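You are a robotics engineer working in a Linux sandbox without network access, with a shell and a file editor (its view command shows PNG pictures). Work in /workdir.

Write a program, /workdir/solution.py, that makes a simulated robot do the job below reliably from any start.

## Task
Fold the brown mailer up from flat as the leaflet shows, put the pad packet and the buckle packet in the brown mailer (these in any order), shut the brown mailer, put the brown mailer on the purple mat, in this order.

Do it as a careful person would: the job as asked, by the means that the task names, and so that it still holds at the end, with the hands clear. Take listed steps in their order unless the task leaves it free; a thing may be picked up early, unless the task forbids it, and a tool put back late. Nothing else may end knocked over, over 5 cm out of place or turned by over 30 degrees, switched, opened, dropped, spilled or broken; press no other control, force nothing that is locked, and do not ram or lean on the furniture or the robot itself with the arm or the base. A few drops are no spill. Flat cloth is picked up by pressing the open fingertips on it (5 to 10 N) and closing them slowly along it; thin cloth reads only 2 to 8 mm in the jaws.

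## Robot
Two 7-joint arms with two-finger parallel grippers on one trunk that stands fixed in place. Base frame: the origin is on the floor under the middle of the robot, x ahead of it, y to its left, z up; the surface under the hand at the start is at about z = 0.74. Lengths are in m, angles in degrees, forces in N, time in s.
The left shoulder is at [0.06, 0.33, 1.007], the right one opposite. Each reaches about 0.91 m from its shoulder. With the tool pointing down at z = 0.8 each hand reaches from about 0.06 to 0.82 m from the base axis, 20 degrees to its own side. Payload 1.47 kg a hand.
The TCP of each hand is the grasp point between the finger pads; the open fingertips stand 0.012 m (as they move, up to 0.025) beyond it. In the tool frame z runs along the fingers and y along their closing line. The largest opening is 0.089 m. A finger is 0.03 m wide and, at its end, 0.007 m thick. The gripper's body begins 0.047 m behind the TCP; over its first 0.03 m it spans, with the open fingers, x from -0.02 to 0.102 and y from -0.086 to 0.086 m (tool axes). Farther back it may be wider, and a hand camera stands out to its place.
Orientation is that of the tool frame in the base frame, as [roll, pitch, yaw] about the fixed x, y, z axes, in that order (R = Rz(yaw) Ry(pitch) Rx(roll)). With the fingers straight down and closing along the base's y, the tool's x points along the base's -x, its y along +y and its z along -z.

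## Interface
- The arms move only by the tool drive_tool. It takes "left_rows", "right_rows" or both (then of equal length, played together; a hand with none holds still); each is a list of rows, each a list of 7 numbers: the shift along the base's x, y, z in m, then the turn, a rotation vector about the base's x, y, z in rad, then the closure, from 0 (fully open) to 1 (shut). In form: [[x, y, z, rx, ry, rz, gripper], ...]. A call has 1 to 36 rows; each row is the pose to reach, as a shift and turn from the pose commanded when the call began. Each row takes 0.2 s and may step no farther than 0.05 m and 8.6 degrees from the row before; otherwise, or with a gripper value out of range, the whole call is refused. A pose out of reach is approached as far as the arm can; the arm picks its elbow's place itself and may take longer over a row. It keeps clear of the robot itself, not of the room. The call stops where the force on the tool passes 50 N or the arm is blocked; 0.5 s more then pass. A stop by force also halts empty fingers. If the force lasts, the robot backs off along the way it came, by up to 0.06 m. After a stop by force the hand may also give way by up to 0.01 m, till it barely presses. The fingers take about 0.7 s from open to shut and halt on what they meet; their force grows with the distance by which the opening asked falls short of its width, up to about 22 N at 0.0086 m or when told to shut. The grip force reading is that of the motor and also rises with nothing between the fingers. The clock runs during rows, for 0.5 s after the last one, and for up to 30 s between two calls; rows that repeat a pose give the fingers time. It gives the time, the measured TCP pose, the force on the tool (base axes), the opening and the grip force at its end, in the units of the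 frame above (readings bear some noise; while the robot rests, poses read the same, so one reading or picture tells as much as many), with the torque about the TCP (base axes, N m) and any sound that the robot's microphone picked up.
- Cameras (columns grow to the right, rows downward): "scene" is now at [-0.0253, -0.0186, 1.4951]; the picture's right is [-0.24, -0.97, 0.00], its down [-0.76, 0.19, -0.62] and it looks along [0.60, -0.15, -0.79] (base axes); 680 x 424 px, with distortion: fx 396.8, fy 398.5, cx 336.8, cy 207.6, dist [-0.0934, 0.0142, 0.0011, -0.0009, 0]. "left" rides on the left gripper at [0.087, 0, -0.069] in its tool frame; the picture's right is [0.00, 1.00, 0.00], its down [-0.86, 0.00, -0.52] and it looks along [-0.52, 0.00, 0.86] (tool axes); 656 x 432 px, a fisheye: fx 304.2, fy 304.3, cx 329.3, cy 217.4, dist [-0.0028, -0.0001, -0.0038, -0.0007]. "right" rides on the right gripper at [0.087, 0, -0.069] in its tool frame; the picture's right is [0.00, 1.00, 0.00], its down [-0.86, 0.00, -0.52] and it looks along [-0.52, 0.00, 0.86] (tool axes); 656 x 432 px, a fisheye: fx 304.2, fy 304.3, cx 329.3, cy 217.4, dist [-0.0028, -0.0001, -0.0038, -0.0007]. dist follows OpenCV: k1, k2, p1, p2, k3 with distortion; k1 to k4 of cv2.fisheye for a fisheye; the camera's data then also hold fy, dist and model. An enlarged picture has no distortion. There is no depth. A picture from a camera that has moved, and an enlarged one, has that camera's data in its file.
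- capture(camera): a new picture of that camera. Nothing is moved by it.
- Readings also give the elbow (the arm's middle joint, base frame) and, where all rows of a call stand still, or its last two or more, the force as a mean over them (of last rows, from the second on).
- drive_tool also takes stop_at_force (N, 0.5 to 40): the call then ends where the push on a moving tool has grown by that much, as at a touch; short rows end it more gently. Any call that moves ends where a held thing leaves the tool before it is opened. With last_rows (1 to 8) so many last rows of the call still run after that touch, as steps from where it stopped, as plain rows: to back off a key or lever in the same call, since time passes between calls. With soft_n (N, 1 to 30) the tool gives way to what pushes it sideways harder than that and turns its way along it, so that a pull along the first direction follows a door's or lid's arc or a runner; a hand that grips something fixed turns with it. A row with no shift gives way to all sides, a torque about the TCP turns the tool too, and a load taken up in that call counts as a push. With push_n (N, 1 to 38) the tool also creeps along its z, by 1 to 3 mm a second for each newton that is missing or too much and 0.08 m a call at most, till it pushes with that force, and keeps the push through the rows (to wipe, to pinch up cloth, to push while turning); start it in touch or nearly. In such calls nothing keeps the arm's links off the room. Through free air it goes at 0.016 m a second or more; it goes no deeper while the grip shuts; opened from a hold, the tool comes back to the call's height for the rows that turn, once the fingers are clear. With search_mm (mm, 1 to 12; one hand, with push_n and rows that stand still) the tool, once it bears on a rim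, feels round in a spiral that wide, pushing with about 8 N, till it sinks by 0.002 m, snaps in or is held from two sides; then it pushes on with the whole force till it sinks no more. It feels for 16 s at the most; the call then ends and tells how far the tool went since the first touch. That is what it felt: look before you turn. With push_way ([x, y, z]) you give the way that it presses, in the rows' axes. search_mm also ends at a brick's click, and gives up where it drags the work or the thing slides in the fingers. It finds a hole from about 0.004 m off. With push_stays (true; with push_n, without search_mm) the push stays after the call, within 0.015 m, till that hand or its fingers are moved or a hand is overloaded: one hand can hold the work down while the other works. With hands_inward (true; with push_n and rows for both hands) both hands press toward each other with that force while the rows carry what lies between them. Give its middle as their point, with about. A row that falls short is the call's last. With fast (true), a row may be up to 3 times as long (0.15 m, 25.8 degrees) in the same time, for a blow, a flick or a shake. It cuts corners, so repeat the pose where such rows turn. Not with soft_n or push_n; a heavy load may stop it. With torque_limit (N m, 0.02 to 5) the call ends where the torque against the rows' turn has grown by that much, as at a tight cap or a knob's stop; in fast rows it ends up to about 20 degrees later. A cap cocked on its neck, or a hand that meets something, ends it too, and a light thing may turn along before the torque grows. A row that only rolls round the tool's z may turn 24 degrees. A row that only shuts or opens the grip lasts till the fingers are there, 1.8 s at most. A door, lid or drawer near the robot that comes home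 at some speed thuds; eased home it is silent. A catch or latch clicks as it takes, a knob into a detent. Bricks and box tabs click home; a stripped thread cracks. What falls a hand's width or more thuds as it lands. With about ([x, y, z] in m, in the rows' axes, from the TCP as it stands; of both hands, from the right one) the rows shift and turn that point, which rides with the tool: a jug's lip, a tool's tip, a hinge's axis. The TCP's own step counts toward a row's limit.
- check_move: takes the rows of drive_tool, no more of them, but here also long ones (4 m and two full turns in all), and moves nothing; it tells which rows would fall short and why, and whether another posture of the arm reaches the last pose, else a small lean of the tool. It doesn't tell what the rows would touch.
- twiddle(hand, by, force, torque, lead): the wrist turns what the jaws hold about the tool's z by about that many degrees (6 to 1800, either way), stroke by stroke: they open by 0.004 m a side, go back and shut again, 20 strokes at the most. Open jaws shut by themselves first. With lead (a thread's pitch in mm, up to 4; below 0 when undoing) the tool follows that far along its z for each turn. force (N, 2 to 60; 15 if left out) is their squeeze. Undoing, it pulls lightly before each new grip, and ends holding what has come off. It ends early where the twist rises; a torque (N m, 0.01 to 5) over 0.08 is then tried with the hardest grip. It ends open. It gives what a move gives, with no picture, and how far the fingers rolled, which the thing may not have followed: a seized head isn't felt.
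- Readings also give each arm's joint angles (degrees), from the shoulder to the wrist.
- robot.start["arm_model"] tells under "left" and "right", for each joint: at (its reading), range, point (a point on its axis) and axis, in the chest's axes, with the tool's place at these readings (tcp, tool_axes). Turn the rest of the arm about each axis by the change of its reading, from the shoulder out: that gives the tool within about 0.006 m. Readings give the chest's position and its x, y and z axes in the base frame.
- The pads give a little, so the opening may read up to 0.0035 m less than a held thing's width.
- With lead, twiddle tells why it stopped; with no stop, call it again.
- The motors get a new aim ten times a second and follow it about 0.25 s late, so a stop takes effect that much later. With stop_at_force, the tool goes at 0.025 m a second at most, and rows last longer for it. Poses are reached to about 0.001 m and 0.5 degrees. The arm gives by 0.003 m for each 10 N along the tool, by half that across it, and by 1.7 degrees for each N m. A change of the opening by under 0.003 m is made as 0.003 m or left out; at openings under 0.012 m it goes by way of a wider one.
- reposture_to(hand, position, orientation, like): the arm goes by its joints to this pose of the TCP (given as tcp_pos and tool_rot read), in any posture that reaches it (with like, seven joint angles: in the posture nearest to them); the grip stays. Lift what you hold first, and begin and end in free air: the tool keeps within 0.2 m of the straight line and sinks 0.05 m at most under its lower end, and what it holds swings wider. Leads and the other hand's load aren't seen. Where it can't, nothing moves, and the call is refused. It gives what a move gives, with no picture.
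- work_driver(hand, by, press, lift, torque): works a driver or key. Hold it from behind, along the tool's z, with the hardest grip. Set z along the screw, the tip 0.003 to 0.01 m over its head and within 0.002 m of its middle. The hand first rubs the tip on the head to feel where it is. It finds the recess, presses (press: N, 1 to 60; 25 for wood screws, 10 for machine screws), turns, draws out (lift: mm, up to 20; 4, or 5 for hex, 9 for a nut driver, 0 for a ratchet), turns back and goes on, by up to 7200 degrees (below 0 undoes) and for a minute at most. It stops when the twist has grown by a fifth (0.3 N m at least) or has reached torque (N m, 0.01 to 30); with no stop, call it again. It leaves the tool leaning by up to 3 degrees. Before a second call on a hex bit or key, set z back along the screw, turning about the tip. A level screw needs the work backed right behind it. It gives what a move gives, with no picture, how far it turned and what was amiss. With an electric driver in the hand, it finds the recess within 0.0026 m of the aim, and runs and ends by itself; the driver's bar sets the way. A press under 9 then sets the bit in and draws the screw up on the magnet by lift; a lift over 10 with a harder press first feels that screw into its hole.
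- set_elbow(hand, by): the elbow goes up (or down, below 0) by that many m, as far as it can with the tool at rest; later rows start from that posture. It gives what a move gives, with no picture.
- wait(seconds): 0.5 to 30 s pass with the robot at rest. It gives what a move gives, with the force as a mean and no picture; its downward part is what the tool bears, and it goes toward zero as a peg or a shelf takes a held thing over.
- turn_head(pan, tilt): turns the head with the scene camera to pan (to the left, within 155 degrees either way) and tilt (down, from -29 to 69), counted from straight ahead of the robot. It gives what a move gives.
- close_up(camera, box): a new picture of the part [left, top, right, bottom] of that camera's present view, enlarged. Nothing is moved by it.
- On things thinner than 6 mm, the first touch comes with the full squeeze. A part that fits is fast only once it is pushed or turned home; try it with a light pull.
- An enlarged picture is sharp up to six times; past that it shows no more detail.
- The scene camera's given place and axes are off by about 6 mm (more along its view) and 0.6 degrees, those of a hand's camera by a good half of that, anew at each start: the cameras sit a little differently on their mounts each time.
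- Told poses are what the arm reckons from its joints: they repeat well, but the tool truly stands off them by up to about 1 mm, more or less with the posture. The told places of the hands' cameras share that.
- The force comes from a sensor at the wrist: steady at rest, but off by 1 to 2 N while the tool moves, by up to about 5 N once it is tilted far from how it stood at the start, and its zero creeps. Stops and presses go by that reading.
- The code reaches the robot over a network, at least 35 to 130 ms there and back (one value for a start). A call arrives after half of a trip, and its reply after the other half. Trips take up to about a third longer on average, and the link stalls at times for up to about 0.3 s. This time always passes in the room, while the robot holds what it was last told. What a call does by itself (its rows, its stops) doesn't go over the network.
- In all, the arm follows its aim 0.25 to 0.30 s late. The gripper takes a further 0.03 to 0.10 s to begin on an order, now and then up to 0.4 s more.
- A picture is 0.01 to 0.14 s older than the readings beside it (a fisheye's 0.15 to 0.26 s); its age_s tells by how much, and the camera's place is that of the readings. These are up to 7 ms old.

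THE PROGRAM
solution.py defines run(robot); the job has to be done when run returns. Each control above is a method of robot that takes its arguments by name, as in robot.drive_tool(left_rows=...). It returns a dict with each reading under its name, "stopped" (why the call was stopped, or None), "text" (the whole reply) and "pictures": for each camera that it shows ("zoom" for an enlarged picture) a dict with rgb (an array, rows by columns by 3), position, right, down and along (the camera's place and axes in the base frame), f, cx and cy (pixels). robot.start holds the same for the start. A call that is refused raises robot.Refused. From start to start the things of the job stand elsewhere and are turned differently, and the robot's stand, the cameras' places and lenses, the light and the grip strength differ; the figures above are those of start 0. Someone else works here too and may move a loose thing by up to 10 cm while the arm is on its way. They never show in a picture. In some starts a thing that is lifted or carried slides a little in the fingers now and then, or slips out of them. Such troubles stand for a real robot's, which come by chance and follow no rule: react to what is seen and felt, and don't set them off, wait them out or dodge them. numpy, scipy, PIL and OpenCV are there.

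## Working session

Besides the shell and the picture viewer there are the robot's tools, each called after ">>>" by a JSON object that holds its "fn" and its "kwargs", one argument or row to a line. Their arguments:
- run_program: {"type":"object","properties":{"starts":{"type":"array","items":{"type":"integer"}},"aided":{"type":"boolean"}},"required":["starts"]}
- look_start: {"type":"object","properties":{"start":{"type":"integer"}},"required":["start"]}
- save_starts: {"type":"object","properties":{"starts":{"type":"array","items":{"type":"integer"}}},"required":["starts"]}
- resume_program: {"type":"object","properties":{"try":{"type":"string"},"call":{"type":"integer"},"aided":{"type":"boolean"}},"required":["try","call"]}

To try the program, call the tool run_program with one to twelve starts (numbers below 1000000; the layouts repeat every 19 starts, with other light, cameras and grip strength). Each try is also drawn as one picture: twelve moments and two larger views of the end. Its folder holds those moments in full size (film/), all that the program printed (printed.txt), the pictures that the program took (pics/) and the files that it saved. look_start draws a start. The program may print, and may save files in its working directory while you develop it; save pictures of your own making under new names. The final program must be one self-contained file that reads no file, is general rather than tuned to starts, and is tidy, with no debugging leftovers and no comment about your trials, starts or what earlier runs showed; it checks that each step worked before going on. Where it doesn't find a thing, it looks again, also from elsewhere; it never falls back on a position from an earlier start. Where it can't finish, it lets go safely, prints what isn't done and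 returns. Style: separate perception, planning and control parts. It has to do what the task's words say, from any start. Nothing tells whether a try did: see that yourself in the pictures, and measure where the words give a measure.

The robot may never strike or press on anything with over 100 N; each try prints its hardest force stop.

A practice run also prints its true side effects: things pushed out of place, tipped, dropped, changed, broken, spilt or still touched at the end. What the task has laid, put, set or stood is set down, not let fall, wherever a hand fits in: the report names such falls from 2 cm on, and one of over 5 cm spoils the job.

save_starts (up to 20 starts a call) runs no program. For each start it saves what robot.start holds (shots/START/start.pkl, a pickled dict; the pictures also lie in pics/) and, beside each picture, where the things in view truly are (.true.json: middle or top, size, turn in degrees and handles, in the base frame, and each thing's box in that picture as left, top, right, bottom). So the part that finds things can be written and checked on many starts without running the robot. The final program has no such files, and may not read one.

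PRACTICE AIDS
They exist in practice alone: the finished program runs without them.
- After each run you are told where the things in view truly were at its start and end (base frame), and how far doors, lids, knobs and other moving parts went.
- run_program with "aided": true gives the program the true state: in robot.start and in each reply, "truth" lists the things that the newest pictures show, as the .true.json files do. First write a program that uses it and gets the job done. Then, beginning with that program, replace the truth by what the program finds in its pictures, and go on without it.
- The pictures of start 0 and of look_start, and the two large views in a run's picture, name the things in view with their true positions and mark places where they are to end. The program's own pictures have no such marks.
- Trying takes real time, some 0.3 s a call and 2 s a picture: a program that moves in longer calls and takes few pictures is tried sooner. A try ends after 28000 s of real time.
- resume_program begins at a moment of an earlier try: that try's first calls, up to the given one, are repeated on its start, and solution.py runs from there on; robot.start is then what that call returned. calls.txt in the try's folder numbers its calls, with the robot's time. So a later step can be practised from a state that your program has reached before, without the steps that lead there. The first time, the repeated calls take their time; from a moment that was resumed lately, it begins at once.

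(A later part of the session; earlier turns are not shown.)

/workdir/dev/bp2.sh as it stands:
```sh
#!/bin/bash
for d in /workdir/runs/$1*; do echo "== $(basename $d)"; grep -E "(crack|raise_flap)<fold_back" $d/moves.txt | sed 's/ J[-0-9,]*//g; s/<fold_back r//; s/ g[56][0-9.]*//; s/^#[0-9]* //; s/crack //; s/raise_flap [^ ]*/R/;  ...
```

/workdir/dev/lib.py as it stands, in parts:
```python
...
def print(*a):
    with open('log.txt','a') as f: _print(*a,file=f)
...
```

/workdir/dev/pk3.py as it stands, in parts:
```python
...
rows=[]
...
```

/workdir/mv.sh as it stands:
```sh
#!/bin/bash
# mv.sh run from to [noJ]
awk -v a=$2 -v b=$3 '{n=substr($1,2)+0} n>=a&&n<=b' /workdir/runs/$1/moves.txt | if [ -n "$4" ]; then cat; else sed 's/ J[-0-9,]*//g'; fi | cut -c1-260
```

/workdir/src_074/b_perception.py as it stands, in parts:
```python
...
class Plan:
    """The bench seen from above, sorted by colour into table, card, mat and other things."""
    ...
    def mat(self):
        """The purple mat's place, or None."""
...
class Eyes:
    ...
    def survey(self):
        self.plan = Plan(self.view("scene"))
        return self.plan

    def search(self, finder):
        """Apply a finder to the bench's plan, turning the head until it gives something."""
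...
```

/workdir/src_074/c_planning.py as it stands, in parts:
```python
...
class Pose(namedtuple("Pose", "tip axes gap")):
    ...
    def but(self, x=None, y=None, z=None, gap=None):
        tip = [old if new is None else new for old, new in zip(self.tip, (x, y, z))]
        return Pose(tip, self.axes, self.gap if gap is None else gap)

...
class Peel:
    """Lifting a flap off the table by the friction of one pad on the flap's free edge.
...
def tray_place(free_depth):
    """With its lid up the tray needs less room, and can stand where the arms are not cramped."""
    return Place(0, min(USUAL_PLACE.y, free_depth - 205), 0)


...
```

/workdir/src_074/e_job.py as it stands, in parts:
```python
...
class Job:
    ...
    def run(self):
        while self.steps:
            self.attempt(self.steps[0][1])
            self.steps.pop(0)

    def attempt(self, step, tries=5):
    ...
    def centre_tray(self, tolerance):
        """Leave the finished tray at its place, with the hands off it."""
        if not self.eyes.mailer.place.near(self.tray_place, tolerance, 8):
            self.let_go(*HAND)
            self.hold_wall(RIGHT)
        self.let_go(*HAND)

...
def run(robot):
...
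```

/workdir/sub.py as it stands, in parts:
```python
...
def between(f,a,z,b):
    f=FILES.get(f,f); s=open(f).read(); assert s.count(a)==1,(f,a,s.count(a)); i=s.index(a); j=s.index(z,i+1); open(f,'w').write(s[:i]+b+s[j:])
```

```bash
cd /workdir && sed -n 79,197p src/b_perception.py && sed -n 228,324p src/b_perception.py; awk 'length>100{print FILENAME": "FNR}' src/*.py
```

```text
class CardModel:
    """Points along the panels' edges, and the means to draw and to see through the card."""

    def __init__(self, spacing=5):
        self.outlines = [np.array(panel.outline, float) for panel in PANELS.values()]
        self.labels = np.full((600, 600), -1, np.int16)
        for index, outline in enumerate(self.outlines):
            cv2.fillPoly(self.labels, [np.int32(np.round(outline + 300))], index)
        rows = []
        for index, outline in enumerate(self.outlines):
            sense = np.sign(cv2.contourArea(np.float32(outline), oriented=True))
            for start, end in zip(outline, np.roll(outline, -1, axis=0)):
                count = max(1, round(np.linalg.norm(end - start) / spacing))
                along = unit(end - start)
                for share in (np.arange(count) + 0.5) / count:
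                    rows.append([index, *(start + share * (end - start)), HALF_CARD, *along, 0,
                                 sense * along[1], -sense * along[0], 0])
        rows = np.array(rows)
        self.panel = rows[:, 0].astype(int)
        self.point, self.along, self.outward = rows[:, 1:4], rows[:, 4:7], rows[:, 7:]
        names = list(PANELS)
        parent = np.array([names.index(p.parent) if p.parent else -2 for p in PANELS.values()])
        beside = self.label_at(self.point + 2 * self.outward)
        self.is_cut = (beside < 0) | ((parent[self.panel] != beside)
                                      & (parent[beside] != self.panel))

    def label_at(self, points):
        cells = np.clip(np.round(points[..., :2] + 300), 0, 599).astype(int)
        return self.labels[cells[..., 1], cells[..., 0]]

    def edges(self, mailer):
        """Edge points on the bench with their tangents, outward ways and panel normals."""
        axes, shift = (part[self.panel] for part in mailer.transforms())
        point, along, outward = (np.einsum("nij,nj->ni", axes, vectors)
                                 for vectors in (self.point, self.along, self.outward))
        return point + shift, along, outward, axes[:, :, 2]

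    def silhouette(self, mailer, project, shape):
        mask = np.zeros(shape, np.uint8)
        for outline, axes, shift in zip(self.outlines, *mailer.transforms()):
            flat = np.c_[outline, np.zeros(len(outline))]
            faces = project(np.array([flat, flat + 2 * HALF_CARD * Z]) @ axes.T + shift)
            faces = np.int32(np.round(faces * 16))
            following = np.roll(faces, -1, axis=1)
            rims = np.stack([faces[0], following[0], following[1], faces[1]], 1)
            for polygon in (*faces, *rims):
                cv2.fillPoly(mask, [polygon], 1, shift=4)
        return mask

    def hidden(self, mailer, points, eye):
        """Which points have some panel between themselves and the eye."""
        covered = np.zeros(len(points), bool)
        for index, (axes, shift) in enumerate(zip(*mailer.transforms())):
            start, ray = (points - shift) @ axes, unit(eye - points) @ axes
            reach = (HALF_CARD - start[:, 2]) / (ray[:, 2] + 1e-9)
            covered |= (reach > 1) & (self.label_at(start + reach[:, None] * ray) == index)
        return covered


CARD = CardModel()


class Plan:
    """The bench seen from above, sorted by colour into table, card, mat and other things."""

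    CELL, LOW, HIGH = 2, np.array([-760, 120]), np.array([760, 1100])

    def __init__(self, view):
        self.view = view
        x, y = np.meshgrid(*(np.arange(a, b, self.CELL) for a, b in zip(self.LOW, self.HIGH)))
        self.points = np.stack([x, y, np.zeros_like(x)], -1).astype(float)
        rgb = cv2.GaussianBlur(view.colours_at(self.points), (0, 0), 1)
        self.light = rgb.mean(-1)
        lit = self.light > 20
        warmth, green = tints(rgb)
        middle = (abs(x) < 450) & (abs(y - 580) < 200) & lit
        bluest = middle & (warmth < np.percentile(warmth[middle], 40))
        self.warmth, self.green = (tint - np.median(tint[bluest]) for tint in (warmth, green))
        self.bare = lit & (abs(self.warmth + 0.05) < 0.25) & (abs(self.green) < 0.1)
        parts = blobs(ndimage.binary_opening(self.bare, disc(3)))
        top = np.any([part for part in parts if (part & middle).sum() > 0.05 * middle.sum()], 0)
        self.corners = np.percentile(self.points[top][:, :2], (0.5, 99.5), axis=0)
        self.table = ((self.points[..., :2] > self.corners[0] + 6)
                      & (self.points[..., :2] < self.corners[1] - 6)).all(-1)
        self.card = self.table & (self.warmth > CARD_WARMTH - 0.2) & (abs(self.green) < 0.15)
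        self.pale = self.table & ~self.card & (self.warmth > 0.15) & (abs(self.green) < 0.1)
        purple = self.table & (self.green < -0.18) & (abs(self.warmth - 0.33) < 0.25)
        self.purple = ndimage.binary_opening(ndimage.binary_closing(purple, disc(4)))
        self.leaflet = self._leaflet()
        self.leaflet_points = self.points[self.leaflet]

    def centre_of(self, mask):
        return self.points[mask].mean(0)

    def mat(self):
        """The purple mat's place, or None."""
        for blob in blobs(self.purple)[:2]:
            centre, size, yaw = cv2.minAreaRect(np.float32(self.points[blob][:, :2]))
            if size[0] < size[1]:
                size, yaw = size[::-1], yaw + 90
            if np.abs(np.subtract(size, MAT_SIZE)).max() < 20:
                return Place(*centre, wrap(yaw, 180))
        return None

    def free_depth(self, left, right):
        """How far ahead the table is clear of the leaflet's stand, between two values of x."""
        x, y, _ = self.leaflet_points.T
        return y[(x > left) & (x < right)].min(initial=self.corners[1, 1])

    def _leaflet(self):
        """The large pale thing that stands at the back of the table."""
        back = self.points[..., 1] > self.corners[1, 1] - 40
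        mask = np.zeros_like(back)
        for blob in blobs(ndimage.binary_opening(self.pale, disc(4))):
            if blob.sum() * self.CELL ** 2 > 8000 and (blob & back).any():
                mask |= blob
        return ndimage.binary_fill_holes(mask)


    def mailer(self, guess, yaws):
        """The mailer, folded as guessed, wherever and however turned its outline fits best."""
        gain = np.float32(self.card) - self.bare
        reach, best = 150, (-np.inf, None)
        for yaw in yaws:
            trial = Mailer(guess.place._replace(yaw=yaw), guess.folds)
            mask = CARD.silhouette(
                trial, lambda p: (self.view.onto_table(p) - guess.place.origin)[..., :2]
                / self.CELL + reach, (2 * reach + 1,) * 2)
            template = 2 * np.float32(mask) - cv2.dilate(mask, disc(10))
            score = cv2.filter2D(gain, -1, template, borderType=cv2.BORDER_CONSTANT)
            if score.max() > best[0]:
                x, y, _ = self.points.reshape(-1, 3)[score.argmax()]
                best = score.max(), Mailer(Place(x, y, yaw), guess.folds)
        return best[1]


def match_outline(view, mailer, reach):
    """Pair points of the expected silhouette with card-to-table edges within `reach` pixels.

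    Gives the edge points' numbers, the face of the card that each is on, the edges' normals and
    pixels, and how many points were looked for.
    """
    fine = 3
    height, width = view.warmth.shape
    mask = CARD.silhouette(mailer, lambda p: view.project(p) * fine, (height * fine, width * fine))
    point, along, _, normal = CARD.edges(mailer)
    middle = view.project(point)
    tangent = unit(view.project(point + along) - middle + 1e-9)
    lift = view.project(point + HALF_CARD * normal) - middle
    number = np.tile(np.arange(len(point)), 2)
    tangent = np.r_[tangent, -tangent]
    across = tangent[:, ::-1] * (1, -1)
    face = np.sign((lift[number] * across).sum(1))
    pixel = middle[number] + face[:, None] * lift[number]
    probes = sample(mask, (pixel + np.reshape([-4, 1.2, 5], (3, 1, 1)) * across) * fine)
    keep = (probes[0] == 1) & (probes[1:] == 0).all(0)
    keep &= ((pixel > reach + 6) & (pixel < np.array([width, height]) - reach - 6)).all(1)
    number, face, pixel, across, tangent = (a[keep] for a in (number, face, pixel, across, tangent))

    offsets = np.arange(-reach - 5, reach + 6)
    lines = pixel[:, None] + offsets[:, None] * across[:, None]
    profile = np.mean([sample(view.warmth, lines + k * tangent[:, None]) for k in (-2, 0, 2)], 0)
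    fall = -ndimage.gaussian_filter1d(profile, 1, order=1)
    rows, peak = np.arange(len(pixel)), fall[:, 5:-5].argmax(1) + 5
    before, top, after = (fall[rows, peak + k] for k in (-1, 0, 1))
    shift = offsets[peak] + (after - before) / np.maximum(2 * (2 * top - before - after), 1e-6)
    step = np.mean([profile[rows, peak - k] - profile[rows, peak + k] for k in (3, 4, 5)], 0)
    found = (step > 0.75 * CARD_WARMTH) & (top >= np.maximum(before, after))
    pixel = pixel + shift[:, None] * across
    return (number[found], face[found], across[found], pixel[found]), len(found)


def outline_errors(view, edges, match):
    point, _, _, normal = edges
    number, face, across, pixel = match
    on_face = point[number] + HALF_CARD * face[:, None] * normal[number]
    return ((view.project(on_face) - pixel) * across).sum(1)


def fit_mailer(views, guess, slack, mounts=None, reaches=(12, 6, 3)):
    """Fit the mailer's place and folds to its silhouette in the views.

    `slack` tells how far each crease may stray from the guess. Camera `mounts`, if given, are
    fitted too and updated. Gives the mailer and the share of its outline that was seen.
    """
    names, cameras = list(slack), list(mounts or ())
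    prior = np.r_[guess.place, [guess.folds.get(n, 0) for n in names], np.zeros(6 * len(cameras))]
    spread = np.concatenate([(20, 20, 10), list(slack.values()), *map(MOUNT_SPREAD.get, cameras)])
    first_mount = 3 + len(names)
    values = np.concatenate([prior[:first_mount], *(mounts[camera] for camera in cameras)])

    def unpack(values):
        for camera, mount in zip(cameras, values[first_mount:].reshape(-1, 6)):
            mounts[camera] = mount.copy()
        for view in views if cameras else ():
            view.remount(mounts[view.camera])
        return Mailer(Place(*values[:3]), {**guess.folds, **dict(zip(names, values[3:]))})

    def errors(values):
        edges = CARD.edges(unpack(values))
        return np.concatenate([outline_errors(v, edges, m) for v, m in zip(views, matches)])

    def costs(values, tolerance):
        ratio = errors(values) / tolerance
        return np.r_[0.6 * tolerance * np.sign(ratio) * np.sqrt(np.log1p(ratio ** 2)),
                     (values - prior) / spread]

    for reach in reaches:
        mailer = unpack(values)
        matches, sought = zip(*(match_outline(view, mailer, reach) for view in views))
        values = least_squares(costs, values, args=(reach / 3,), x_scale=spread, max_nfev=8).x
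    seen = np.sum(np.abs(errors(values)) < 1.5) / max(sum(sought), 1)
    return unpack(values), seen


src/d_control.py: 93
```

```bash
cd /workdir && for f in $(grep -l "load slipped" runs/06[7-9]*/log.txt runs/07*/log.txt); do d=$(dirname $f); for n in $(grep "load slipped" $f | sed 's/ *#\([0-9]*\).*/\1/'); do echo "$(basename $d) $(grep "^#$n " $d/moves.txt | sed 's/ J[-0-9,]*//g' | cut -c1-150)"; done; done; grep -H "TRACK FAIL" runs/069*/log.txt runs/07*/log.txt | cut -c6-80; grep -c " pur " runs/07*/moves.txt | grep -v ":1$" | head
```

```text
068_start49 #257 pack l -70.2,-24.7,85.3 g36.5 F0.3,-0.1,0.1 |  pad -119.0,431.0,-91.0 z8 t0
069_start62 #45 park l -381.0,455.5,29.2 g29.9 F0.2,0.1,0.2 |  buc -337.0,440.0,0.0 z8 t0
069_start62 #366 set_down<pack l -26.7,0.2,72.7 g38.1 F-0.1,-0.3,0.2 | 
070_start64 #273 pack l -293.2,-13.9,29.6 g30.0 F-0.1,-0.6,-0.5 |  buc -303.0,505.0,-49.0 z8 t0
070_start74 #291 pack l -289.8,37.3,29.2 g30.1 F-0.3,0.0,0.0 |  buc -291.0,532.0,-156.0 z8 t0
071_start82 #299 pack l -300.7,-24.5,29.1 g38.2 F-0.1,-1.0,0.1 |  pad -305.0,436.0,-127.0 z8 t0
071_start85 #274 pack l -252.0,-25.5,29.3 g30.0 F-0.1,-0.4,0.1 |  buc -289.0,457.0,143.0 z8 t0
073_start100 #335 pack l -24.8,0.4,73.9 g36.5 F0.2,-0.3,0.5 |  pad -39.0,460.0,88.0 z11 t0
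073_start94 #314 pack l -167.7,-19.4,54.5 g30.0 F0.0,-0.2,-0.9 |  buc -221.0,433.0,118.0 z8 t0
074_start106 #312 pack l -300.3,-6.6,29.7 g36.3 F-0.2,-0.5,0.2 |  pad -331.0,510.0,132.0 z8 t0
074_start93 #315 pack l -155.1,-15.5,68.8 g30.0 F0.8,0.7,-0.3 |  buc -195.0,438.0,111.0 z8 t0
070_start65/log.txt:  #172 TRACK FAIL 0.189 err 4.8,22.4,8.3
070_start65/log.txt:  #190 TRACK FAIL 0.343 err 57.1,-38.5,-180.0
071_start89/log.txt:  #207 TRACK FAIL 0.152 err -0.3,-0.9,0.7
073_start103/log.txt:  #375 TRACK FAIL 0.497 err -62.7,-10.9,23.6
073_start103/log.txt:  #433 TRACK FAIL 0.437 err -46.3,-18.1,23.3
073_start93/log.txt:  #307 TRACK FAIL 0.513 err -64.0,-8.8,21.6
073_start93/log.txt:  #354 TRACK FAIL 0.495 err -56.2,-12.2,25.6
```

```bash
cd /workdir && ./mv.sh 074_start88 346 362 J; grep " box " runs/074_start88/moves.txt | tail -8 | sed 's/ J[-0-9,]*//g' | cut -c1-140; for d in runs/07[134]*; do python - $d <<'EOF'
import sys
for l in open(sys.argv[1]+'/states.txt'):
    s=eval(l)
    if s['what']=='shut the lid': print('%.0f,%.0f,%.0f'%tuple(s['place']),end='  ')
EOF
done; echo; grep -H "out of reach" runs/069*/log.txt runs/07*/log.txt | cut -c6-220
```

```text
#346 _wait_at<stand_aside l -253.4,-34.4,259.9 g0.0 F-0.4,0.1,0.0 J-97,-23,64,137,74,106,-133 | 
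#347 repose<_wait_at l -253.7,-34.6,260.1 g0.0 F-0.1,0.1,-0.5 J-85,47,119,121,-39,88,-104 | 
#349 let_go<centre_tray r 83.7,-49.0,105.5 g30.5 F0.8,0.2,-0.1 J-60,37,104,144,-72,55,-85 | 
#350 let_go<centre_tray r 169.6,-64.1,120.2 g30.5 F0.5,-0.3,-0.2 J-85,52,118,156,-74,62,-94 | 
#351 _wait_at<stand_aside r 256.3,-6.0,260.0 g30.5 F-0.3,0.3,-0.4 J-95,63,132,140,-61,80,-119 | 
#352 repose<_wait_at r 256.1,-5.1,259.9 g30.5 F0.5,0.1,-0.2 J-87,47,120,121,-40,88,-105 | 
#353 repose<lower_lid r 175.2,-10.0,113.9 g30.5 F0.1,0.1,0.3 J-88,70,93,143,-51,49,-134 | 
#355 lower_lid<shut r 94.2,0.6,52.2 g20.7 F1.5,0.1,8.6 J-67,67,78,138,-62,33,-124 | 
#356 repose<lower_lid l -169.4,0.3,200.6 g0.0 F-0.2,0.3,-0.4 J-5,32,30,80,-3,106,-68 | 
#357 lower_lid<shut l -51.3,42.6,218.9 g46.8 F0.0,-0.1,-0.7 J19,62,26,23,-4,128,-56 | RC=93
#358 lower_lid<shut l -39.3,-14.1,91.9 g43.7 F-0.2,-1.6,1.9 J12,10,26,128,-14,38,-44 | lid=48 tuck=118 box 2.4,467.7,-2.2 pad -23.0,472.0,88.0 z11 t0 buc 44.0,469.0,-91.0 z11 t0
#359 lower_lid<shut l -39.6,-28.3,76.4 g51.2 F-0.1,1.2,2.7 J11,13,27,126,-11,41,-48 | fron=90 lid=69 tuck=104
#360 lower_lid<shut l -40.0,-31.1,61.2 g48.7 F-0.3,1.0,4.6 J10,21,28,117,-6,52,-53 | lid=91 tuck=88 box 1.9,466.1,-1.1 pad -24.0,470.0,89.0 z11 t0
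#361 wait<lower_lid  | 
#362 lower_lid<shut l -169.0,-32.4,175.9 g48.4 F-0.3,0.2,-0.1 J-1,-0,23,121,3,68,-74 | back=91
#315 repose<fold_tuck r 174.3,52.6,234.8 g0.0 F0.4,0.1,-0.3 |  box 3.5,467.6,-2.9
#317 crease<fold_tuck r 54.5,30.1,141.3 g3.1 F-2.0,-1.3,0.3 | lid=3 tuck=125 RWg=-9 box 4.6,470.2,-1.8 pad -21.0,475.0,88.0 z12 t1 buc 46.0,
#319 crease<fold_tuck r 174.7,25.2,164.7 g24.1 F0.2,-0.2,0.6 | back=89 lid=0 tuck=72 RWg=-1 box 4.3,468.1,-2.9 pad -21.0,473.0,87.0 z11 t0 b
#344 wait<crease  | LWg=154 box 3.7,469.6,-3.5
#358 lower_lid<shut l -39.3,-14.1,91.9 g43.7 F-0.2,-1.6,1.9 | lid=48 tuck=118 box 2.4,467.7,-2.2 pad -23.0,472.0,88.0 z11 t0 buc 44.0,469.0,
#360 lower_lid<shut l -40.0,-31.1,61.2 g48.7 F-0.3,1.0,4.6 | lid=91 tuck=88 box 1.9,466.1,-1.1 pad -24.0,470.0,89.0 z11 t0
#382 dispatch l 303.4,622.6,49.3 g0.0 F-6.4,0.0,-0.1 r 504.5,619.5,49.4 g56.3 F6.1,-0.3,-0.4 |  box 401.3,622.0,0.0 pad 376.0,625.0,90.0 z28
#383 dispatch l -125.0,0.4,134.8 g0.0 F-1.2,0.3,-0.2 r 127.4,0.0,135.5 g56.0 F0.0,-0.1,-0.4 |  box 401.0,620.0,1.1 pad 375.0,623.0,91.0 z13 
1,462,-0  -4,466,1  0,463,1  1,462,0  -0,462,-1  -0,462,-0  1,462,1  -3,468,1  -1,465,1  -0,460,-0  4,462,0  -2,461,-2  0,463,0  4,460,1  -2,460,-1  0,459,-1  1,461,1  3,459,1  2,462,-1  2,462,1  -1,461,-0  3,462,1  2,460,0  2,462,1  2,466,-2  -5,463,-1  4,464,-1  1,462,-0  0,462,0  4,461,1  5,467,-3  1,463,-1  3,463,-1  
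070_start72/log.txt:  #158 ['crease', 'fold_ears'] ["right hand out of reach, approached as far as the arm can: row 5 (row 5: the arm would meet the robot's body; short by 0.01 m and 1.0 degrees)"]
070_start72/log.txt:  #158 HITCH a pose is out of reach
074_start88/log.txt:  #357 ['lower_lid', 'shut'] ['left hand out of reach, approached as far as the arm can: row 7 (row 7: the arm is stretched; short by 0.011 m and 0.0 degrees)']
```

```bash
cd /workdir && ./ed <<'EOF'
sub('C','''    come = [steer[0].but(-170, 0, 200), steer[0].but(x=-130, z=220), steer[0].but(z=220)]''','''    come = [steer[0].but(-170, 0, 200), steer[0].but(x=-130, z=210), steer[0].but(z=205)]''')
sub('C','''LID_LENGTH = 99.8
''','''LID_LENGTH = 99.8
SHUTTING_Y = 452  # so near the robot the left hand can lean over the upright lid
''')
sub('J','''        self.centre_tray(14)
''','''        self.tray_place = self.tray_place._replace(y=min(self.tray_place.y, SHUTTING_Y))
        self.centre_tray(14)
''')
sub('C','''FRONT_PEEL = Peel((29, -51.5), -Y, 57, camera=0, bites=[(12, 11)], crack=40, push=10, give=0)
''','''FRONT_PEEL = Peel((29, -51.5), -Y, 57, camera=0,
                  bites=[(12, 11), (21, 10.5)], crack=40, push=10, give=0)
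''')
sub('D','''                if max(np.linalg.norm(self.aims[s].tip - rows[done - 1][s].tip) for s in paths) > 12:
''','''                missed = [self.aims[side].tip - rows[done - 1][side].tip for side in paths]
                if np.linalg.norm(missed, axis=1).max() > 12:
''')
sub('J','def attempt(self, step, tries=5):','def attempt(self, step, tries=7):')
sub('J','''        self.mat = eyes.survey().mat() or self.mat
''','''        self.mat = eyes.search(Plan.mat) or self.mat
''')
between('J','def run(robot):',None,'') if False else None
sub('J','''    except (GiveUp, Hitch, robot.Refused) as trouble:
''','''    except Exception as trouble:  # whatever the trouble, the hands must let go
''')
EOF
./mk "truth=False,tries=7" && python -c "import solution" && awk 'length>100{print FILENAME": "FNR}' src/*.py; python - <<'EOF'
print([(n,n%19) for n in range(112,140)])
EOF
```

```text
[(112, 17), (113, 18), (114, 0), (115, 1), (116, 2), (117, 3), (118, 4), (119, 5), (120, 6), (121, 7), (122, 8), (123, 9), (124, 10), (125, 11), (126, 12), (127, 13), (128, 14), (129, 15), (130, 16), (131, 17), (132, 18), (133, 0), (134, 1), (135, 2), (136, 3), (137, 4), (138, 5), (139, 6)]
```

>>> {"fn": "run_program", "kwargs": {
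  "starts": [112,114,115,116,117,118,119,120,121,122,123,129],
  "aided": true
}}

```text
start 112: the program ran to its end; ended at 848 s after 408 calls; force stops 0; side effects: none; picture: runs/075_start112/film.png
truly, at the start (base frame, m): brown mailer middle [0.422, 0.023, 0.741], turned -113.0 degrees; pad packet middle [0.326, 0.305, 0.748], turned 27.0 degrees; brown mailer inside top [0.426, 0.021, 0.743], turned -113.0 degrees; buckle packet middle [0.641, 0.149, 0.748], turned -164.0 degrees; purple mat top [0.47, -0.4, 0.742], turned -90.0 degrees; brown mailer right back ear middle [0.453, -0.106, 0.741], turned to 0.0 degrees (shut 90.0, open 0.0); brown mailer right lid wing middle [0.53, -0.129, 0.741], turned to 0.0 degrees (shut 90.0, open 0.0); brown mailer right inner wall middle [0.352, -0.143, 0.741], turned to -0.0 degrees (shut 90.0, open 0.0); brown mailer right wall top middle [0.364, -0.114, 0.741], turned to -0.0 degrees (shut 90.0, open 0.0); brown mailer right outer wall middle [0.376, -0.085, 0.741], turned to -0.0 degrees (shut 90.0, open 0.0); brown mailer back wall middle [0.496, -0.008, 0.741], turned to -0.0 degrees (shut 90.0, open 0.0); brown mailer lid middle [0.568, -0.039, 0.741], turned to -0.0 degrees (shut 90.0, open 0.0); brown mailer left front ear middle [0.391, 0.152, 0.741], turned to -0.0 degrees (shut 90.0, open 0.0); brown mailer left wall top middle [0.48, 0.16, 0.741], turned to -0.0 degrees (shut 90.0, open 0.0); brown mailer left outer wall middle [0.467, 0.131, 0.741], turned to -0.0 degrees (shut 90.0, open 0.0); brown mailer left inner wall middle [0.492, 0.189, 0.741], turned to -0.0 degrees (shut 90.0, open 0.0)
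truly, at the end (base frame, m): brown mailer middle [0.469, -0.4, 0.743], turned -90.0 degrees; pad packet middle [0.476, -0.371, 0.753], turned 180.0 degrees; brown mailer lid middle [0.469, -0.4, 0.799], turned to 91.1 degrees (shut 90.0, open 0.0); brown mailer right wall top middle [0.469, -0.485, 0.8], turned to 92.7 degrees (shut 90.0, open 0.0); brown mailer front wall middle [0.417, -0.4, 0.772], turned to 89.3 degrees (shut 90.0, open 0.0); brown mailer tuck flap middle [0.42, -0.4, 0.771], turned to 88.4 degrees (shut 90.0, open 0.0); brown mailer right front ear middle [0.44, -0.485, 0.771], turned to 89.5 degrees (shut 90.0, open 0.0); brown mailer right lid wing middle [0.47, -0.477, 0.778], turned to 89.6 degrees (shut 90.0, open 0.0); brown mailer left wall top middle [0.468, -0.315, 0.8], turned to 92.2 degrees (shut 90.0, open 0.0); brown mailer right inner wall middle [0.469, -0.481, 0.773], turned to 86.6 degrees (shut 90.0, open 0.0); brown mailer right outer wall middle [0.469, -0.489, 0.772], turned to 89.5 degrees (shut 90.0, open 0.0); brown mailer left front ear middle [0.439, -0.315, 0.771], turned to 89.6 degrees (shut 90.0, open 0.0); brown mailer left lid wing middle [0.469, -0.323, 0.778], turned to 89.8 degrees (shut 90.0, open 0.0); brown mailer left inner wall middle [0.468, -0.319, 0.773], turned to 87.1 degrees (shut 90.0, open 0.0); brown mailer left outer wall middle [0.468, -0.312, 0.772], turned to 89.5 degrees (shut 90.0, open 0.0); brown mailer back wall middle [0.52, -0.4, 0.772], turned to 91.1 degrees (shut 90.0, open 0.0)
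truly, parts that move: brown mailer right back ear turns from 90 (shut) to 0 (open) degrees: 0 at the start, -54.4 to 156 on the way, 89.4 at the end; brown mailer right lid wing turns from 90 (shut) to 0 (open) degrees: 0 at the start, -9.1 to 155.1 on the way, 89.6 at the end; brown mailer right inner wall turns from 90 (shut) to 0 (open) degrees: -0 at the start, -0 to 110.3 on the way, 86.6 at the end; brown mailer right wall top turns from 90 (shut) to 0 (open) degrees: -0 at the start, -0 to 94.5 on the way, 92.7 at the end; brown mailer right outer wall turns from 90 (shut) to 0 (open) degrees: -0 at the start, -0 to 90.5 on the way, 89.5 at the end; brown mailer back wall turns from 90 (shut) to 0 (open) degrees: -0 at the start, -0 to 156.1 on the way, 91.1 at the end; brown mailer lid turns from 90 (shut) to 0 (open) degrees: -0 at the start, -4.8 to 91.3 on the way, 91.1 at the end; brown mailer left front ear turns from 90 (shut) to 0 (open) degrees: -0 at the start, -53.6 to 160.8 on the way, 89.6 at the end

start 114: the program ran to its end; ended at 943 s after 429 calls; force stops 0; side effects: none; picture: runs/075_start114/film.png
truly, at the start (base frame, m): brown mailer middle [0.697, -0.086, 0.741], turned 92.0 degrees; pad packet middle [0.518, 0.122, 0.748], turned -80.0 degrees; brown mailer inside top [0.693, -0.086, 0.743], turned 92.0 degrees; buckle packet middle [0.478, 0.209, 0.748], turned -5.0 degrees; purple mat top [0.62, -0.45, 0.742], turned -90.0 degrees; brown mailer right lid wing middle [0.535, 0.006, 0.741], turned to 0.0 degrees (shut 90.0, open 0.0); brown mailer left lid wing middle [0.542, -0.189, 0.741], turned to 0.0 degrees (shut 90.0, open 0.0); brown mailer right back ear middle [0.615, 0.019, 0.741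], turned to 0.0 degrees (shut 90.0, open 0.0); brown mailer tuck flap middle [0.464, -0.094, 0.741], turned to -0.0 degrees (shut 90.0, open 0.0); brown mailer lid middle [0.539, -0.091, 0.741], turned to -0.0 degrees (shut 90.0, open 0.0); brown mailer right inner wall middle [0.691, 0.094, 0.741], turned to -0.0 degrees (shut 90.0, open 0.0); brown mailer left back ear middle [0.623, -0.196, 0.741], turned to 0.0 degrees (shut 90.0, open 0.0); brown mailer right wall top middle [0.692, 0.063, 0.741], turned to -0.0 degrees (shut 90.0, open 0.0); brown mailer right outer wall middle [0.693, 0.031, 0.741], turned to -0.0 degrees (shut 90.0, open 0.0); brown mailer back wall middle [0.617, -0.089, 0.741], turned to -0.0 degrees (shut 90.0, open 0.0); brown mailer left wall top middle [0.703, -0.235, 0.741], turned to -0.0 degrees (shut 90.0, open 0.0)
truly, at the end (base frame, m): brown mailer middle [0.61, -0.439, 0.743], turned -89.0 degrees; pad packet middle [0.613, -0.412, 0.753], turned -179.0 degrees; brown mailer front wall middle [0.558, -0.44, 0.772], turned to 89.3 degrees (shut 90.0, open 0.0); brown mailer tuck flap middle [0.561, -0.44, 0.771], turned to 88.4 degrees (shut 90.0, open 0.0); brown mailer lid middle [0.61, -0.439, 0.798], turned to 91.2 degrees (shut 90.0, open 0.0); brown mailer left front ear middle [0.579, -0.354, 0.771], turned to 89.6 degrees (shut 90.0, open 0.0); brown mailer left wall top middle [0.609, -0.354, 0.8], turned to 92.6 degrees (shut 90.0, open 0.0); brown mailer right front ear middle [0.582, -0.524, 0.771], turned to 89.5 degrees (shut 90.0, open 0.0); brown mailer right wall top middle [0.611, -0.524, 0.8], turned to 92.5 degrees (shut 90.0, open 0.0); brown mailer left lid wing middle [0.61, -0.361, 0.778], turned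 to 89.0 degrees (shut 90.0, open 0.0); brown mailer left inner wall middle [0.609, -0.357, 0.773], turned to 86.7 degrees (shut 90.0, open 0.0); brown mailer left outer wall middle [0.609, -0.35, 0.772], turned to 89.5 degrees (shut 90.0, open 0.0); brown mailer right lid wing middle [0.612, -0.516, 0.778], turned to 89.5 degrees (shut 90.0, open 0.0); brown mailer right inner wall middle [0.611, -0.52, 0.773], turned to 86.8 degrees (shut 90.0, open 0.0); brown mailer right outer wall middle [0.611, -0.527, 0.772], turned to 89.5 degrees (shut 90.0, open 0.0); lamp box middle [0.51, 0.671, 0.761], turned -3.0 degrees
truly, parts that move: brown mailer right lid wing turns from 90 (shut) to 0 (open) degrees: 0 at the start, -8 to 154.7 on the way, 89.5 at the end; brown mailer left lid wing turns from 90 (shut) to 0 (open) degrees: 0 at the start, 0 to 154.2 on the way, 89 at the end; brown mailer right back ear turns from 90 (shut) to 0 (open) degrees: 0 at the start, -72.1 to 155.3 on the way, 89.5 at the end; brown mailer tuck flap turns from 90 (shut) to 0 (open) degrees: -0 at the start, -0.3 to 125.1 on the way, 88.4 at the end; brown mailer lid turns from 90 (shut) to 0 (open) degrees: -0 at the start, -14.1 to 91.3 on the way, 91.2 at the end; brown mailer right inner wall turns from 90 (shut) to 0 (open) degrees: -0 at the start, -0 to 110.1 on the way, 86.8 at the end; brown mailer left back ear turns from 90 (shut) to 0 (open) degrees: 0 at the start, -72.1 to 157.2 on the way, 89.5 at the end; brown mailer right wall top turns from 90 (shut) to 0 (open) degrees: -0 at the start, -0 to 94.9 on the way, 92.5 at the end

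start 115: the program ran to its end; ended at 847 s after 410 calls; force stops 0; side effects: none; picture: runs/075_start115/film.png
truly, at the start (base frame, m): brown mailer middle [0.477, -0.129, 0.741], turned -97.0 degrees; pad packet middle [0.698, 0.091, 0.748], turned 61.0 degrees; brown mailer inside top [0.481, -0.129, 0.743], turned -97.0 degrees; buckle packet middle [0.773, 0.2, 0.748], turned 101.0 degrees; purple mat top [0.57, -0.45, 0.742], turned -90.0 degrees; brown mailer right wall top middle [0.458, -0.276, 0.741], turned to -0.0 degrees (shut 90.0, open 0.0); brown mailer right inner wall middle [0.454, -0.307, 0.741], turned to -0.0 degrees (shut 90.0, open 0.0); brown mailer right outer wall middle [0.462, -0.245, 0.741], turned to -0.0 degrees (shut 90.0, open 0.0); brown mailer right back ear middle [0.541, -0.245, 0.741], turned to 0.0 degrees (shut 90.0, open 0.0); brown mailer right front ear middle [0.385, -0.225, 0.741], turned to -0.0 degrees (shut 90.0, open 0.0); brown mailer right lid wing middle [0.622, -0.246, 0.741], turned to 0.0 degrees (shut 90.0, open 0.0); brown mailer back wall middle [0.556, -0.139, 0.741], turned to -0.0 degrees (shut 90.0, open 0.0); brown mailer front wall middle [0.398, -0.119, 0.741], turned to 0.0 degrees (shut 90.0, open 0.0); brown mailer lid middle [0.634, -0.149, 0.741], turned to -0.0 degrees (shut 90.0, open 0.0); lamp box middle [0.46, 0.671, 0.761], turned -3.0 degrees; brown mailer tuck flap middle [0.708, -0.158, 0.741], turned to -0.0 degrees (shut 90.0, open 0.0)
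truly, at the end (base frame, m): brown mailer middle [0.575, -0.452, 0.743], turned -90.0 degrees; pad packet middle [0.577, -0.427, 0.753], turned 0.0 degrees; brown mailer front wall middle [0.524, -0.452, 0.772], turned to 89.3 degrees (shut 90.0, open 0.0); brown mailer tuck flap middle [0.527, -0.452, 0.771], turned to 88.4 degrees (shut 90.0, open 0.0); brown mailer lid middle [0.576, -0.452, 0.798], turned to 91.2 degrees (shut 90.0, open 0.0); brown mailer left wall top middle [0.575, -0.366, 0.8], turned to 92.9 degrees (shut 90.0, open 0.0); brown mailer left front ear middle [0.545, -0.367, 0.771], turned to 89.6 degrees (shut 90.0, open 0.0); brown mailer right wall top middle [0.576, -0.537, 0.8], turned to 92.2 degrees (shut 90.0, open 0.0); brown mailer right front ear middle [0.547, -0.537, 0.771], turned to 89.4 degrees (shut 90.0, open 0.0); brown mailer left lid wing middle [0.576, -0.374, 0.778], turned to 88.9 degrees (shut 90.0, open 0.0); brown mailer left inner wall middle [0.575, -0.37, 0.772], turned to 86.4 degrees (shut 90.0, open 0.0); brown mailer left outer wall middle [0.575, -0.363, 0.772], turned to 89.5 degrees (shut 90.0, open 0.0); brown mailer right lid wing middle [0.577, -0.529, 0.778], turned to 88.9 degrees (shut 90.0, open 0.0); brown mailer right inner wall middle [0.576, -0.533, 0.773], turned to 87.1 degrees (shut 90.0, open 0.0); brown mailer right outer wall middle [0.576, -0.54, 0.772], turned to 89.5 degrees (shut 90.0, open 0.0); lamp box middle [0.46, 0.671, 0.761], turned -3.0 degrees
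truly, parts that move: brown mailer right wall top turns from 90 (shut) to 0 (open) degrees: -0 at the start, -0 to 94.2 on the way, 92.2 at the end; brown mailer right inner wall turns from 90 (shut) to 0 (open) degrees: -0 at the start, -0 to 109.6 on the way, 87.1 at the end; brown mailer right outer wall turns from 90 (shut) to 0 (open) degrees: -0 at the start, -0 to 90.4 on the way, 89.5 at the end; brown mailer right back ear turns from 90 (shut) to 0 (open) degrees: 0 at the start, -73.4 to 155.2 on the way, 89.5 at the end; brown mailer right front ear turns from 90 (shut) to 0 (open) degrees: -0 at the start, -72.1 to 159.6 on the way, 89.4 at the end; brown mailer right lid wing turns from 90 (shut) to 0 (open) degrees: 0 at the start, -10.1 to 151 on the way, 88.9 at the end; brown mailer back wall turns from 90 (shut) to 0 (open) degrees: -0 at the start, -0 to 161.4 on the way, 91.1 at the end; brown mailer front wall turns from 90 (shut) to 0 (open) degrees: 0 at the start, 0 to 159.1 on the way, 89.3 at the end

start 116: the program ran to its end; ended at 854 s after 408 calls; force stops 0; side effects: none; picture: runs/075_start116/film.png
truly, at the start (base frame, m): brown mailer middle [0.537, 0.06, 0.741], turned -57.0 degrees; pad packet middle [0.519, 0.338, 0.748], turned -155.0 degrees; brown mailer inside top [0.541, 0.062, 0.743], turned -57.0 degrees; buckle packet middle [0.717, 0.36, 0.748], turned 37.0 degrees; purple mat top [0.62, -0.3, 0.742], turned -90.0 degrees; brown mailer left inner wall middle [0.438, 0.21, 0.741], turned to -0.0 degrees (shut 90.0, open 0.0); brown mailer left wall top middle [0.456, 0.184, 0.741], turned to -0.0 degrees (shut 90.0, open 0.0); brown mailer left outer wall middle [0.473, 0.157,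 0.741], turned to -0.0 degrees (shut 90.0, open 0.0); brown mailer left back ear middle [0.544, 0.193, 0.741], turned to 0.0 degrees (shut 90.0, open 0.0); brown mailer right front ear middle [0.531, -0.073, 0.741], turned to -0.0 degrees (shut 90.0, open 0.0); brown mailer front wall middle [0.471, 0.016, 0.741], turned to 0.0 degrees (shut 90.0, open 0.0); brown mailer left lid wing middle [0.616, 0.229, 0.741], turned to 0.0 degrees (shut 90.0, open 0.0); brown mailer left front ear middle [0.413, 0.106, 0.741], turned to -0.0 degrees (shut 90.0, open 0.0); brown mailer right outer wall middle [0.602, -0.038, 0.741], turned to -0.0 degrees (shut 90.0, open 0.0); brown mailer right wall top middle [0.619, -0.065, 0.741], turned to -0.0 degrees (shut 90.0, open 0.0); brown mailer right inner wall middle [0.636, -0.09, 0.741], turned to -0.0 degrees (shut 90.0, open 0.0)
truly, at the end (base frame, m): brown mailer middle [0.624, -0.3, 0.743], turned -89.0 degrees; pad packet middle [0.627, -0.274, 0.753], turned 1.0 degrees; brown mailer right front ear middle [0.595, -0.386, 0.771], turned to 89.5 degrees (shut 90.0, open 0.0); brown mailer right wall top middle [0.625, -0.385, 0.8], turned to 92.4 degrees (shut 90.0, open 0.0); brown mailer front wall middle [0.572, -0.301, 0.772], turned to 89.3 degrees (shut 90.0, open 0.0); brown mailer tuck flap middle [0.575, -0.301, 0.771], turned to 88.3 degrees (shut 90.0, open 0.0); brown mailer right lid wing middle [0.626, -0.378, 0.778], turned to 88.9 degrees (shut 90.0, open 0.0); brown mailer right outer wall middle [0.625, -0.389, 0.772], turned to 89.5 degrees (shut 90.0, open 0.0); brown mailer right inner wall middle [0.625, -0.382, 0.773], turned to 86.8 degrees (shut 90.0, open 0.0); brown mailer lid middle [0.624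, -0.3, 0.798], turned to 91.2 degrees (shut 90.0, open 0.0); brown mailer left front ear middle [0.593, -0.216, 0.771], turned to 89.5 degrees (shut 90.0, open 0.0); brown mailer left wall top middle [0.623, -0.215, 0.8], turned to 92.7 degrees (shut 90.0, open 0.0); brown mailer left lid wing middle [0.624, -0.223, 0.778], turned to 88.9 degrees (shut 90.0, open 0.0); brown mailer left inner wall middle [0.623, -0.219, 0.773], turned to 86.6 degrees (shut 90.0, open 0.0); brown mailer left outer wall middle [0.622, -0.212, 0.772], turned to 89.5 degrees (shut 90.0, open 0.0); brown mailer back wall middle [0.675, -0.3, 0.772], turned to 91.1 degrees (shut 90.0, open 0.0)
truly, parts that move: brown mailer left inner wall turns from 90 (shut) to 0 (open) degrees: -0 at the start, -0 to 109.9 on the way, 86.6 at the end; brown mailer left wall top turns from 90 (shut) to 0 (open) degrees: -0 at the start, -0.6 to 94.3 on the way, 92.7 at the end; brown mailer left outer wall turns from 90 (shut) to 0 (open) degrees: -0 at the start, -0.6 to 90.4 on the way, 89.5 at the end; brown mailer left back ear turns from 90 (shut) to 0 (open) degrees: 0 at the start, -72.1 to 157.6 on the way, 89.5 at the end; brown mailer right front ear turns from 90 (shut) to 0 (open) degrees: -0 at the start, -67.8 to 161.4 on the way, 89.5 at the end; brown mailer front wall turns from 90 (shut) to 0 (open) degrees: 0 at the start, -0.1 to 157.8 on the way, 89.3 at the end; brown mailer left lid wing turns from 90 (shut) to 0 (open) degrees: 0 at the start, 0 to 153.8 on the way, 88.9 at the end; brown mailer left front ear turns from 90 (shut) to 0 (open) degrees: -0 at the start, -67.8 to 159.6 on the way, 89.5 at the end

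start 117: the program ran to its end; ended at 806 s after 394 calls; force stops 0; side effects: none; picture: runs/075_start117/film.png
truly, at the start (base frame, m): brown mailer middle [0.482, -0.086, 0.742], turned -94.0 degrees; pad packet middle [0.478, 0.319, 0.748], turned -126.0 degrees; brown mailer inside top [0.486, -0.086, 0.743], turned -94.0 degrees; buckle packet middle [0.668, 0.158, 0.748], turned -56.0 degrees; purple mat top [0.57, -0.4, 0.742], turned -90.0 degrees; brown mailer left inner wall middle [0.494, 0.094, 0.742], turned to -0.0 degrees (shut 90.0, open 0.0); brown mailer left wall top middle [0.492, 0.063, 0.742], turned to -0.0 degrees (shut 90.0, open 0.0); brown mailer left front ear middle [0.411, 0.027, 0.742], turned to 0.0 degrees (shut 90.0, open 0.0); brown mailer left outer wall middle [0.49, 0.031, 0.742], turned to 0.1 degrees (shut 90.0, open 0.0); brown mailer right front ear middle [0.395, -0.187, 0.742], turned to -0.0 degrees (shut 90.0, open 0.0); brown mailer right outer wall middle [0.473, -0.202, 0.742], turned to 1.0 degrees (shut 90.0, open 0.0); brown mailer right wall top middle [0.471, -0.234, 0.743], turned to 0.1 degrees (shut 90.0, open 0.0); brown mailer right inner wall middle [0.469, -0.265, 0.743], turned to 0.0 degrees (shut 90.0, open 0.0); brown mailer front wall middle [0.402, -0.08, 0.742], turned to 0.0 degrees (shut 90.0, open 0.0); brown mailer right back ear middle [0.552, -0.198, 0.742], turned to -0.0 degrees (shut 90.0, open 0.0); brown mailer left back ear middle [0.568, 0.016, 0.742], turned to 0.0 degrees (shut 90.0, open 0.0)
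truly, at the end (base frame, m): brown mailer middle [0.571, -0.4, 0.743], turned -89.0 degrees; pad packet middle [0.575, -0.374, 0.753], turned -180.0 degrees; brown mailer front wall middle [0.52, -0.401, 0.772], turned to 89.3 degrees (shut 90.0, open 0.0); brown mailer tuck flap middle [0.523, -0.401, 0.771], turned to 88.3 degrees (shut 90.0, open 0.0); brown mailer lid middle [0.572, -0.4, 0.798], turned to 91.2 degrees (shut 90.0, open 0.0); brown mailer right wall top middle [0.573, -0.485, 0.8], turned to 92.6 degrees (shut 90.0, open 0.0); brown mailer right front ear middle [0.543, -0.485, 0.771], turned to 89.5 degrees (shut 90.0, open 0.0); brown mailer left wall top middle [0.57, -0.315, 0.8], turned to 92.8 degrees (shut 90.0, open 0.0); brown mailer right lid wing middle [0.573, -0.477, 0.778], turned to 88.9 degrees (shut 90.0, open 0.0); brown mailer left front ear middle [0.541, -0.315, 0.771], turned to 89.4 degrees (shut 90.0, open 0.0); brown mailer right inner wall middle [0.572, -0.481, 0.773], turned to 86.7 degrees (shut 90.0, open 0.0); brown mailer right outer wall middle [0.573, -0.488, 0.772], turned to 89.5 degrees (shut 90.0, open 0.0); brown mailer left lid wing middle [0.572, -0.323, 0.778], turned to 88.9 degrees (shut 90.0, open 0.0); brown mailer left inner wall middle [0.571, -0.319, 0.772], turned to 86.5 degrees (shut 90.0, open 0.0); brown mailer left outer wall middle [0.57, -0.311, 0.772], turned to 89.5 degrees (shut 90.0, open 0.0); brown mailer back wall middle [0.622, -0.399, 0.772], turned to 91.1 degrees (shut 90.0, open 0.0)
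truly, parts that move: brown mailer left inner wall turns from 90 (shut) to 0 (open) degrees: -0 at the start, -0 to 108.8 on the way, 86.5 at the end; brown mailer left wall top turns from 90 (shut) to 0 (open) degrees: -0 at the start, -0.6 to 94.7 on the way, 92.8 at the end; brown mailer left front ear turns from 90 (shut) to 0 (open) degrees: 0 at the start, -71 to 159.4 on the way, 89.4 at the end; brown mailer left outer wall turns from 90 (shut) to 0 (open) degrees: 0.1 at the start, -1.1 to 90.4 on the way, 89.5 at the end; brown mailer right front ear turns from 90 (shut) to 0 (open) degrees: -0 at the start, -71 to 160.6 on the way, 89.5 at the end; brown mailer right outer wall turns from 90 (shut) to 0 (open) degrees: 1 at the start, -0 to 90.4 on the way, 89.5 at the end; brown mailer right wall top turns from 90 (shut) to 0 (open) degrees: 0.1 at the start, 0.1 to 94.2 on the way, 92.6 at the end; brown mailer right inner wall turns from 90 (shut) to 0 (open) degrees: 0 at the start, 0 to 109.8 on the way, 86.7 at the end

start 118: the program ran to its end; ended at 849 s after 419 calls; force stops 0; side effects: none; picture: runs/075_start118/film.png
truly, at the start (base frame, m): brown mailer middle [0.525, -0.103, 0.741], turned -46.0 degrees; pad packet middle [0.503, 0.155, 0.748], turned -36.0 degrees; brown mailer inside top [0.528, -0.1, 0.743], turned -46.0 degrees; buckle packet middle [0.703, 0.331, 0.748], turned 149.0 degrees; purple mat top [0.57, -0.4, 0.742], turned -90.0 degrees; brown mailer right front ear middle [0.543, -0.235, 0.741], turned to -0.0 degrees (shut 90.0, open 0.0); brown mailer right outer wall middle [0.607, -0.187, 0.741], turned to -0.0 degrees (shut 90.0, open 0.0); brown mailer right wall top middle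 [0.629, -0.21, 0.741], turned to -0.0 degrees (shut 90.0, open 0.0); brown mailer right inner wall middle [0.65, -0.232, 0.741], turned to -0.0 degrees (shut 90.0, open 0.0); brown mailer front wall middle [0.468, -0.158, 0.741], turned to 0.0 degrees (shut 90.0, open 0.0); brown mailer right back ear middle [0.656, -0.126, 0.741], turned to 0.0 degrees (shut 90.0, open 0.0); lamp box middle [0.46, 0.721, 0.761], turned -3.0 degrees; brown mailer back wall middle [0.583, -0.047, 0.741], turned to -0.0 degrees (shut 90.0, open 0.0); header sign middle [0.64, 0.745, 0.785], turned 0.0 degrees; brown mailer left front ear middle [0.394, -0.08, 0.741], turned to -0.0 degrees (shut 90.0, open 0.0); pad box middle [0.46, 0.809, 0.756], turned -2.0 degrees
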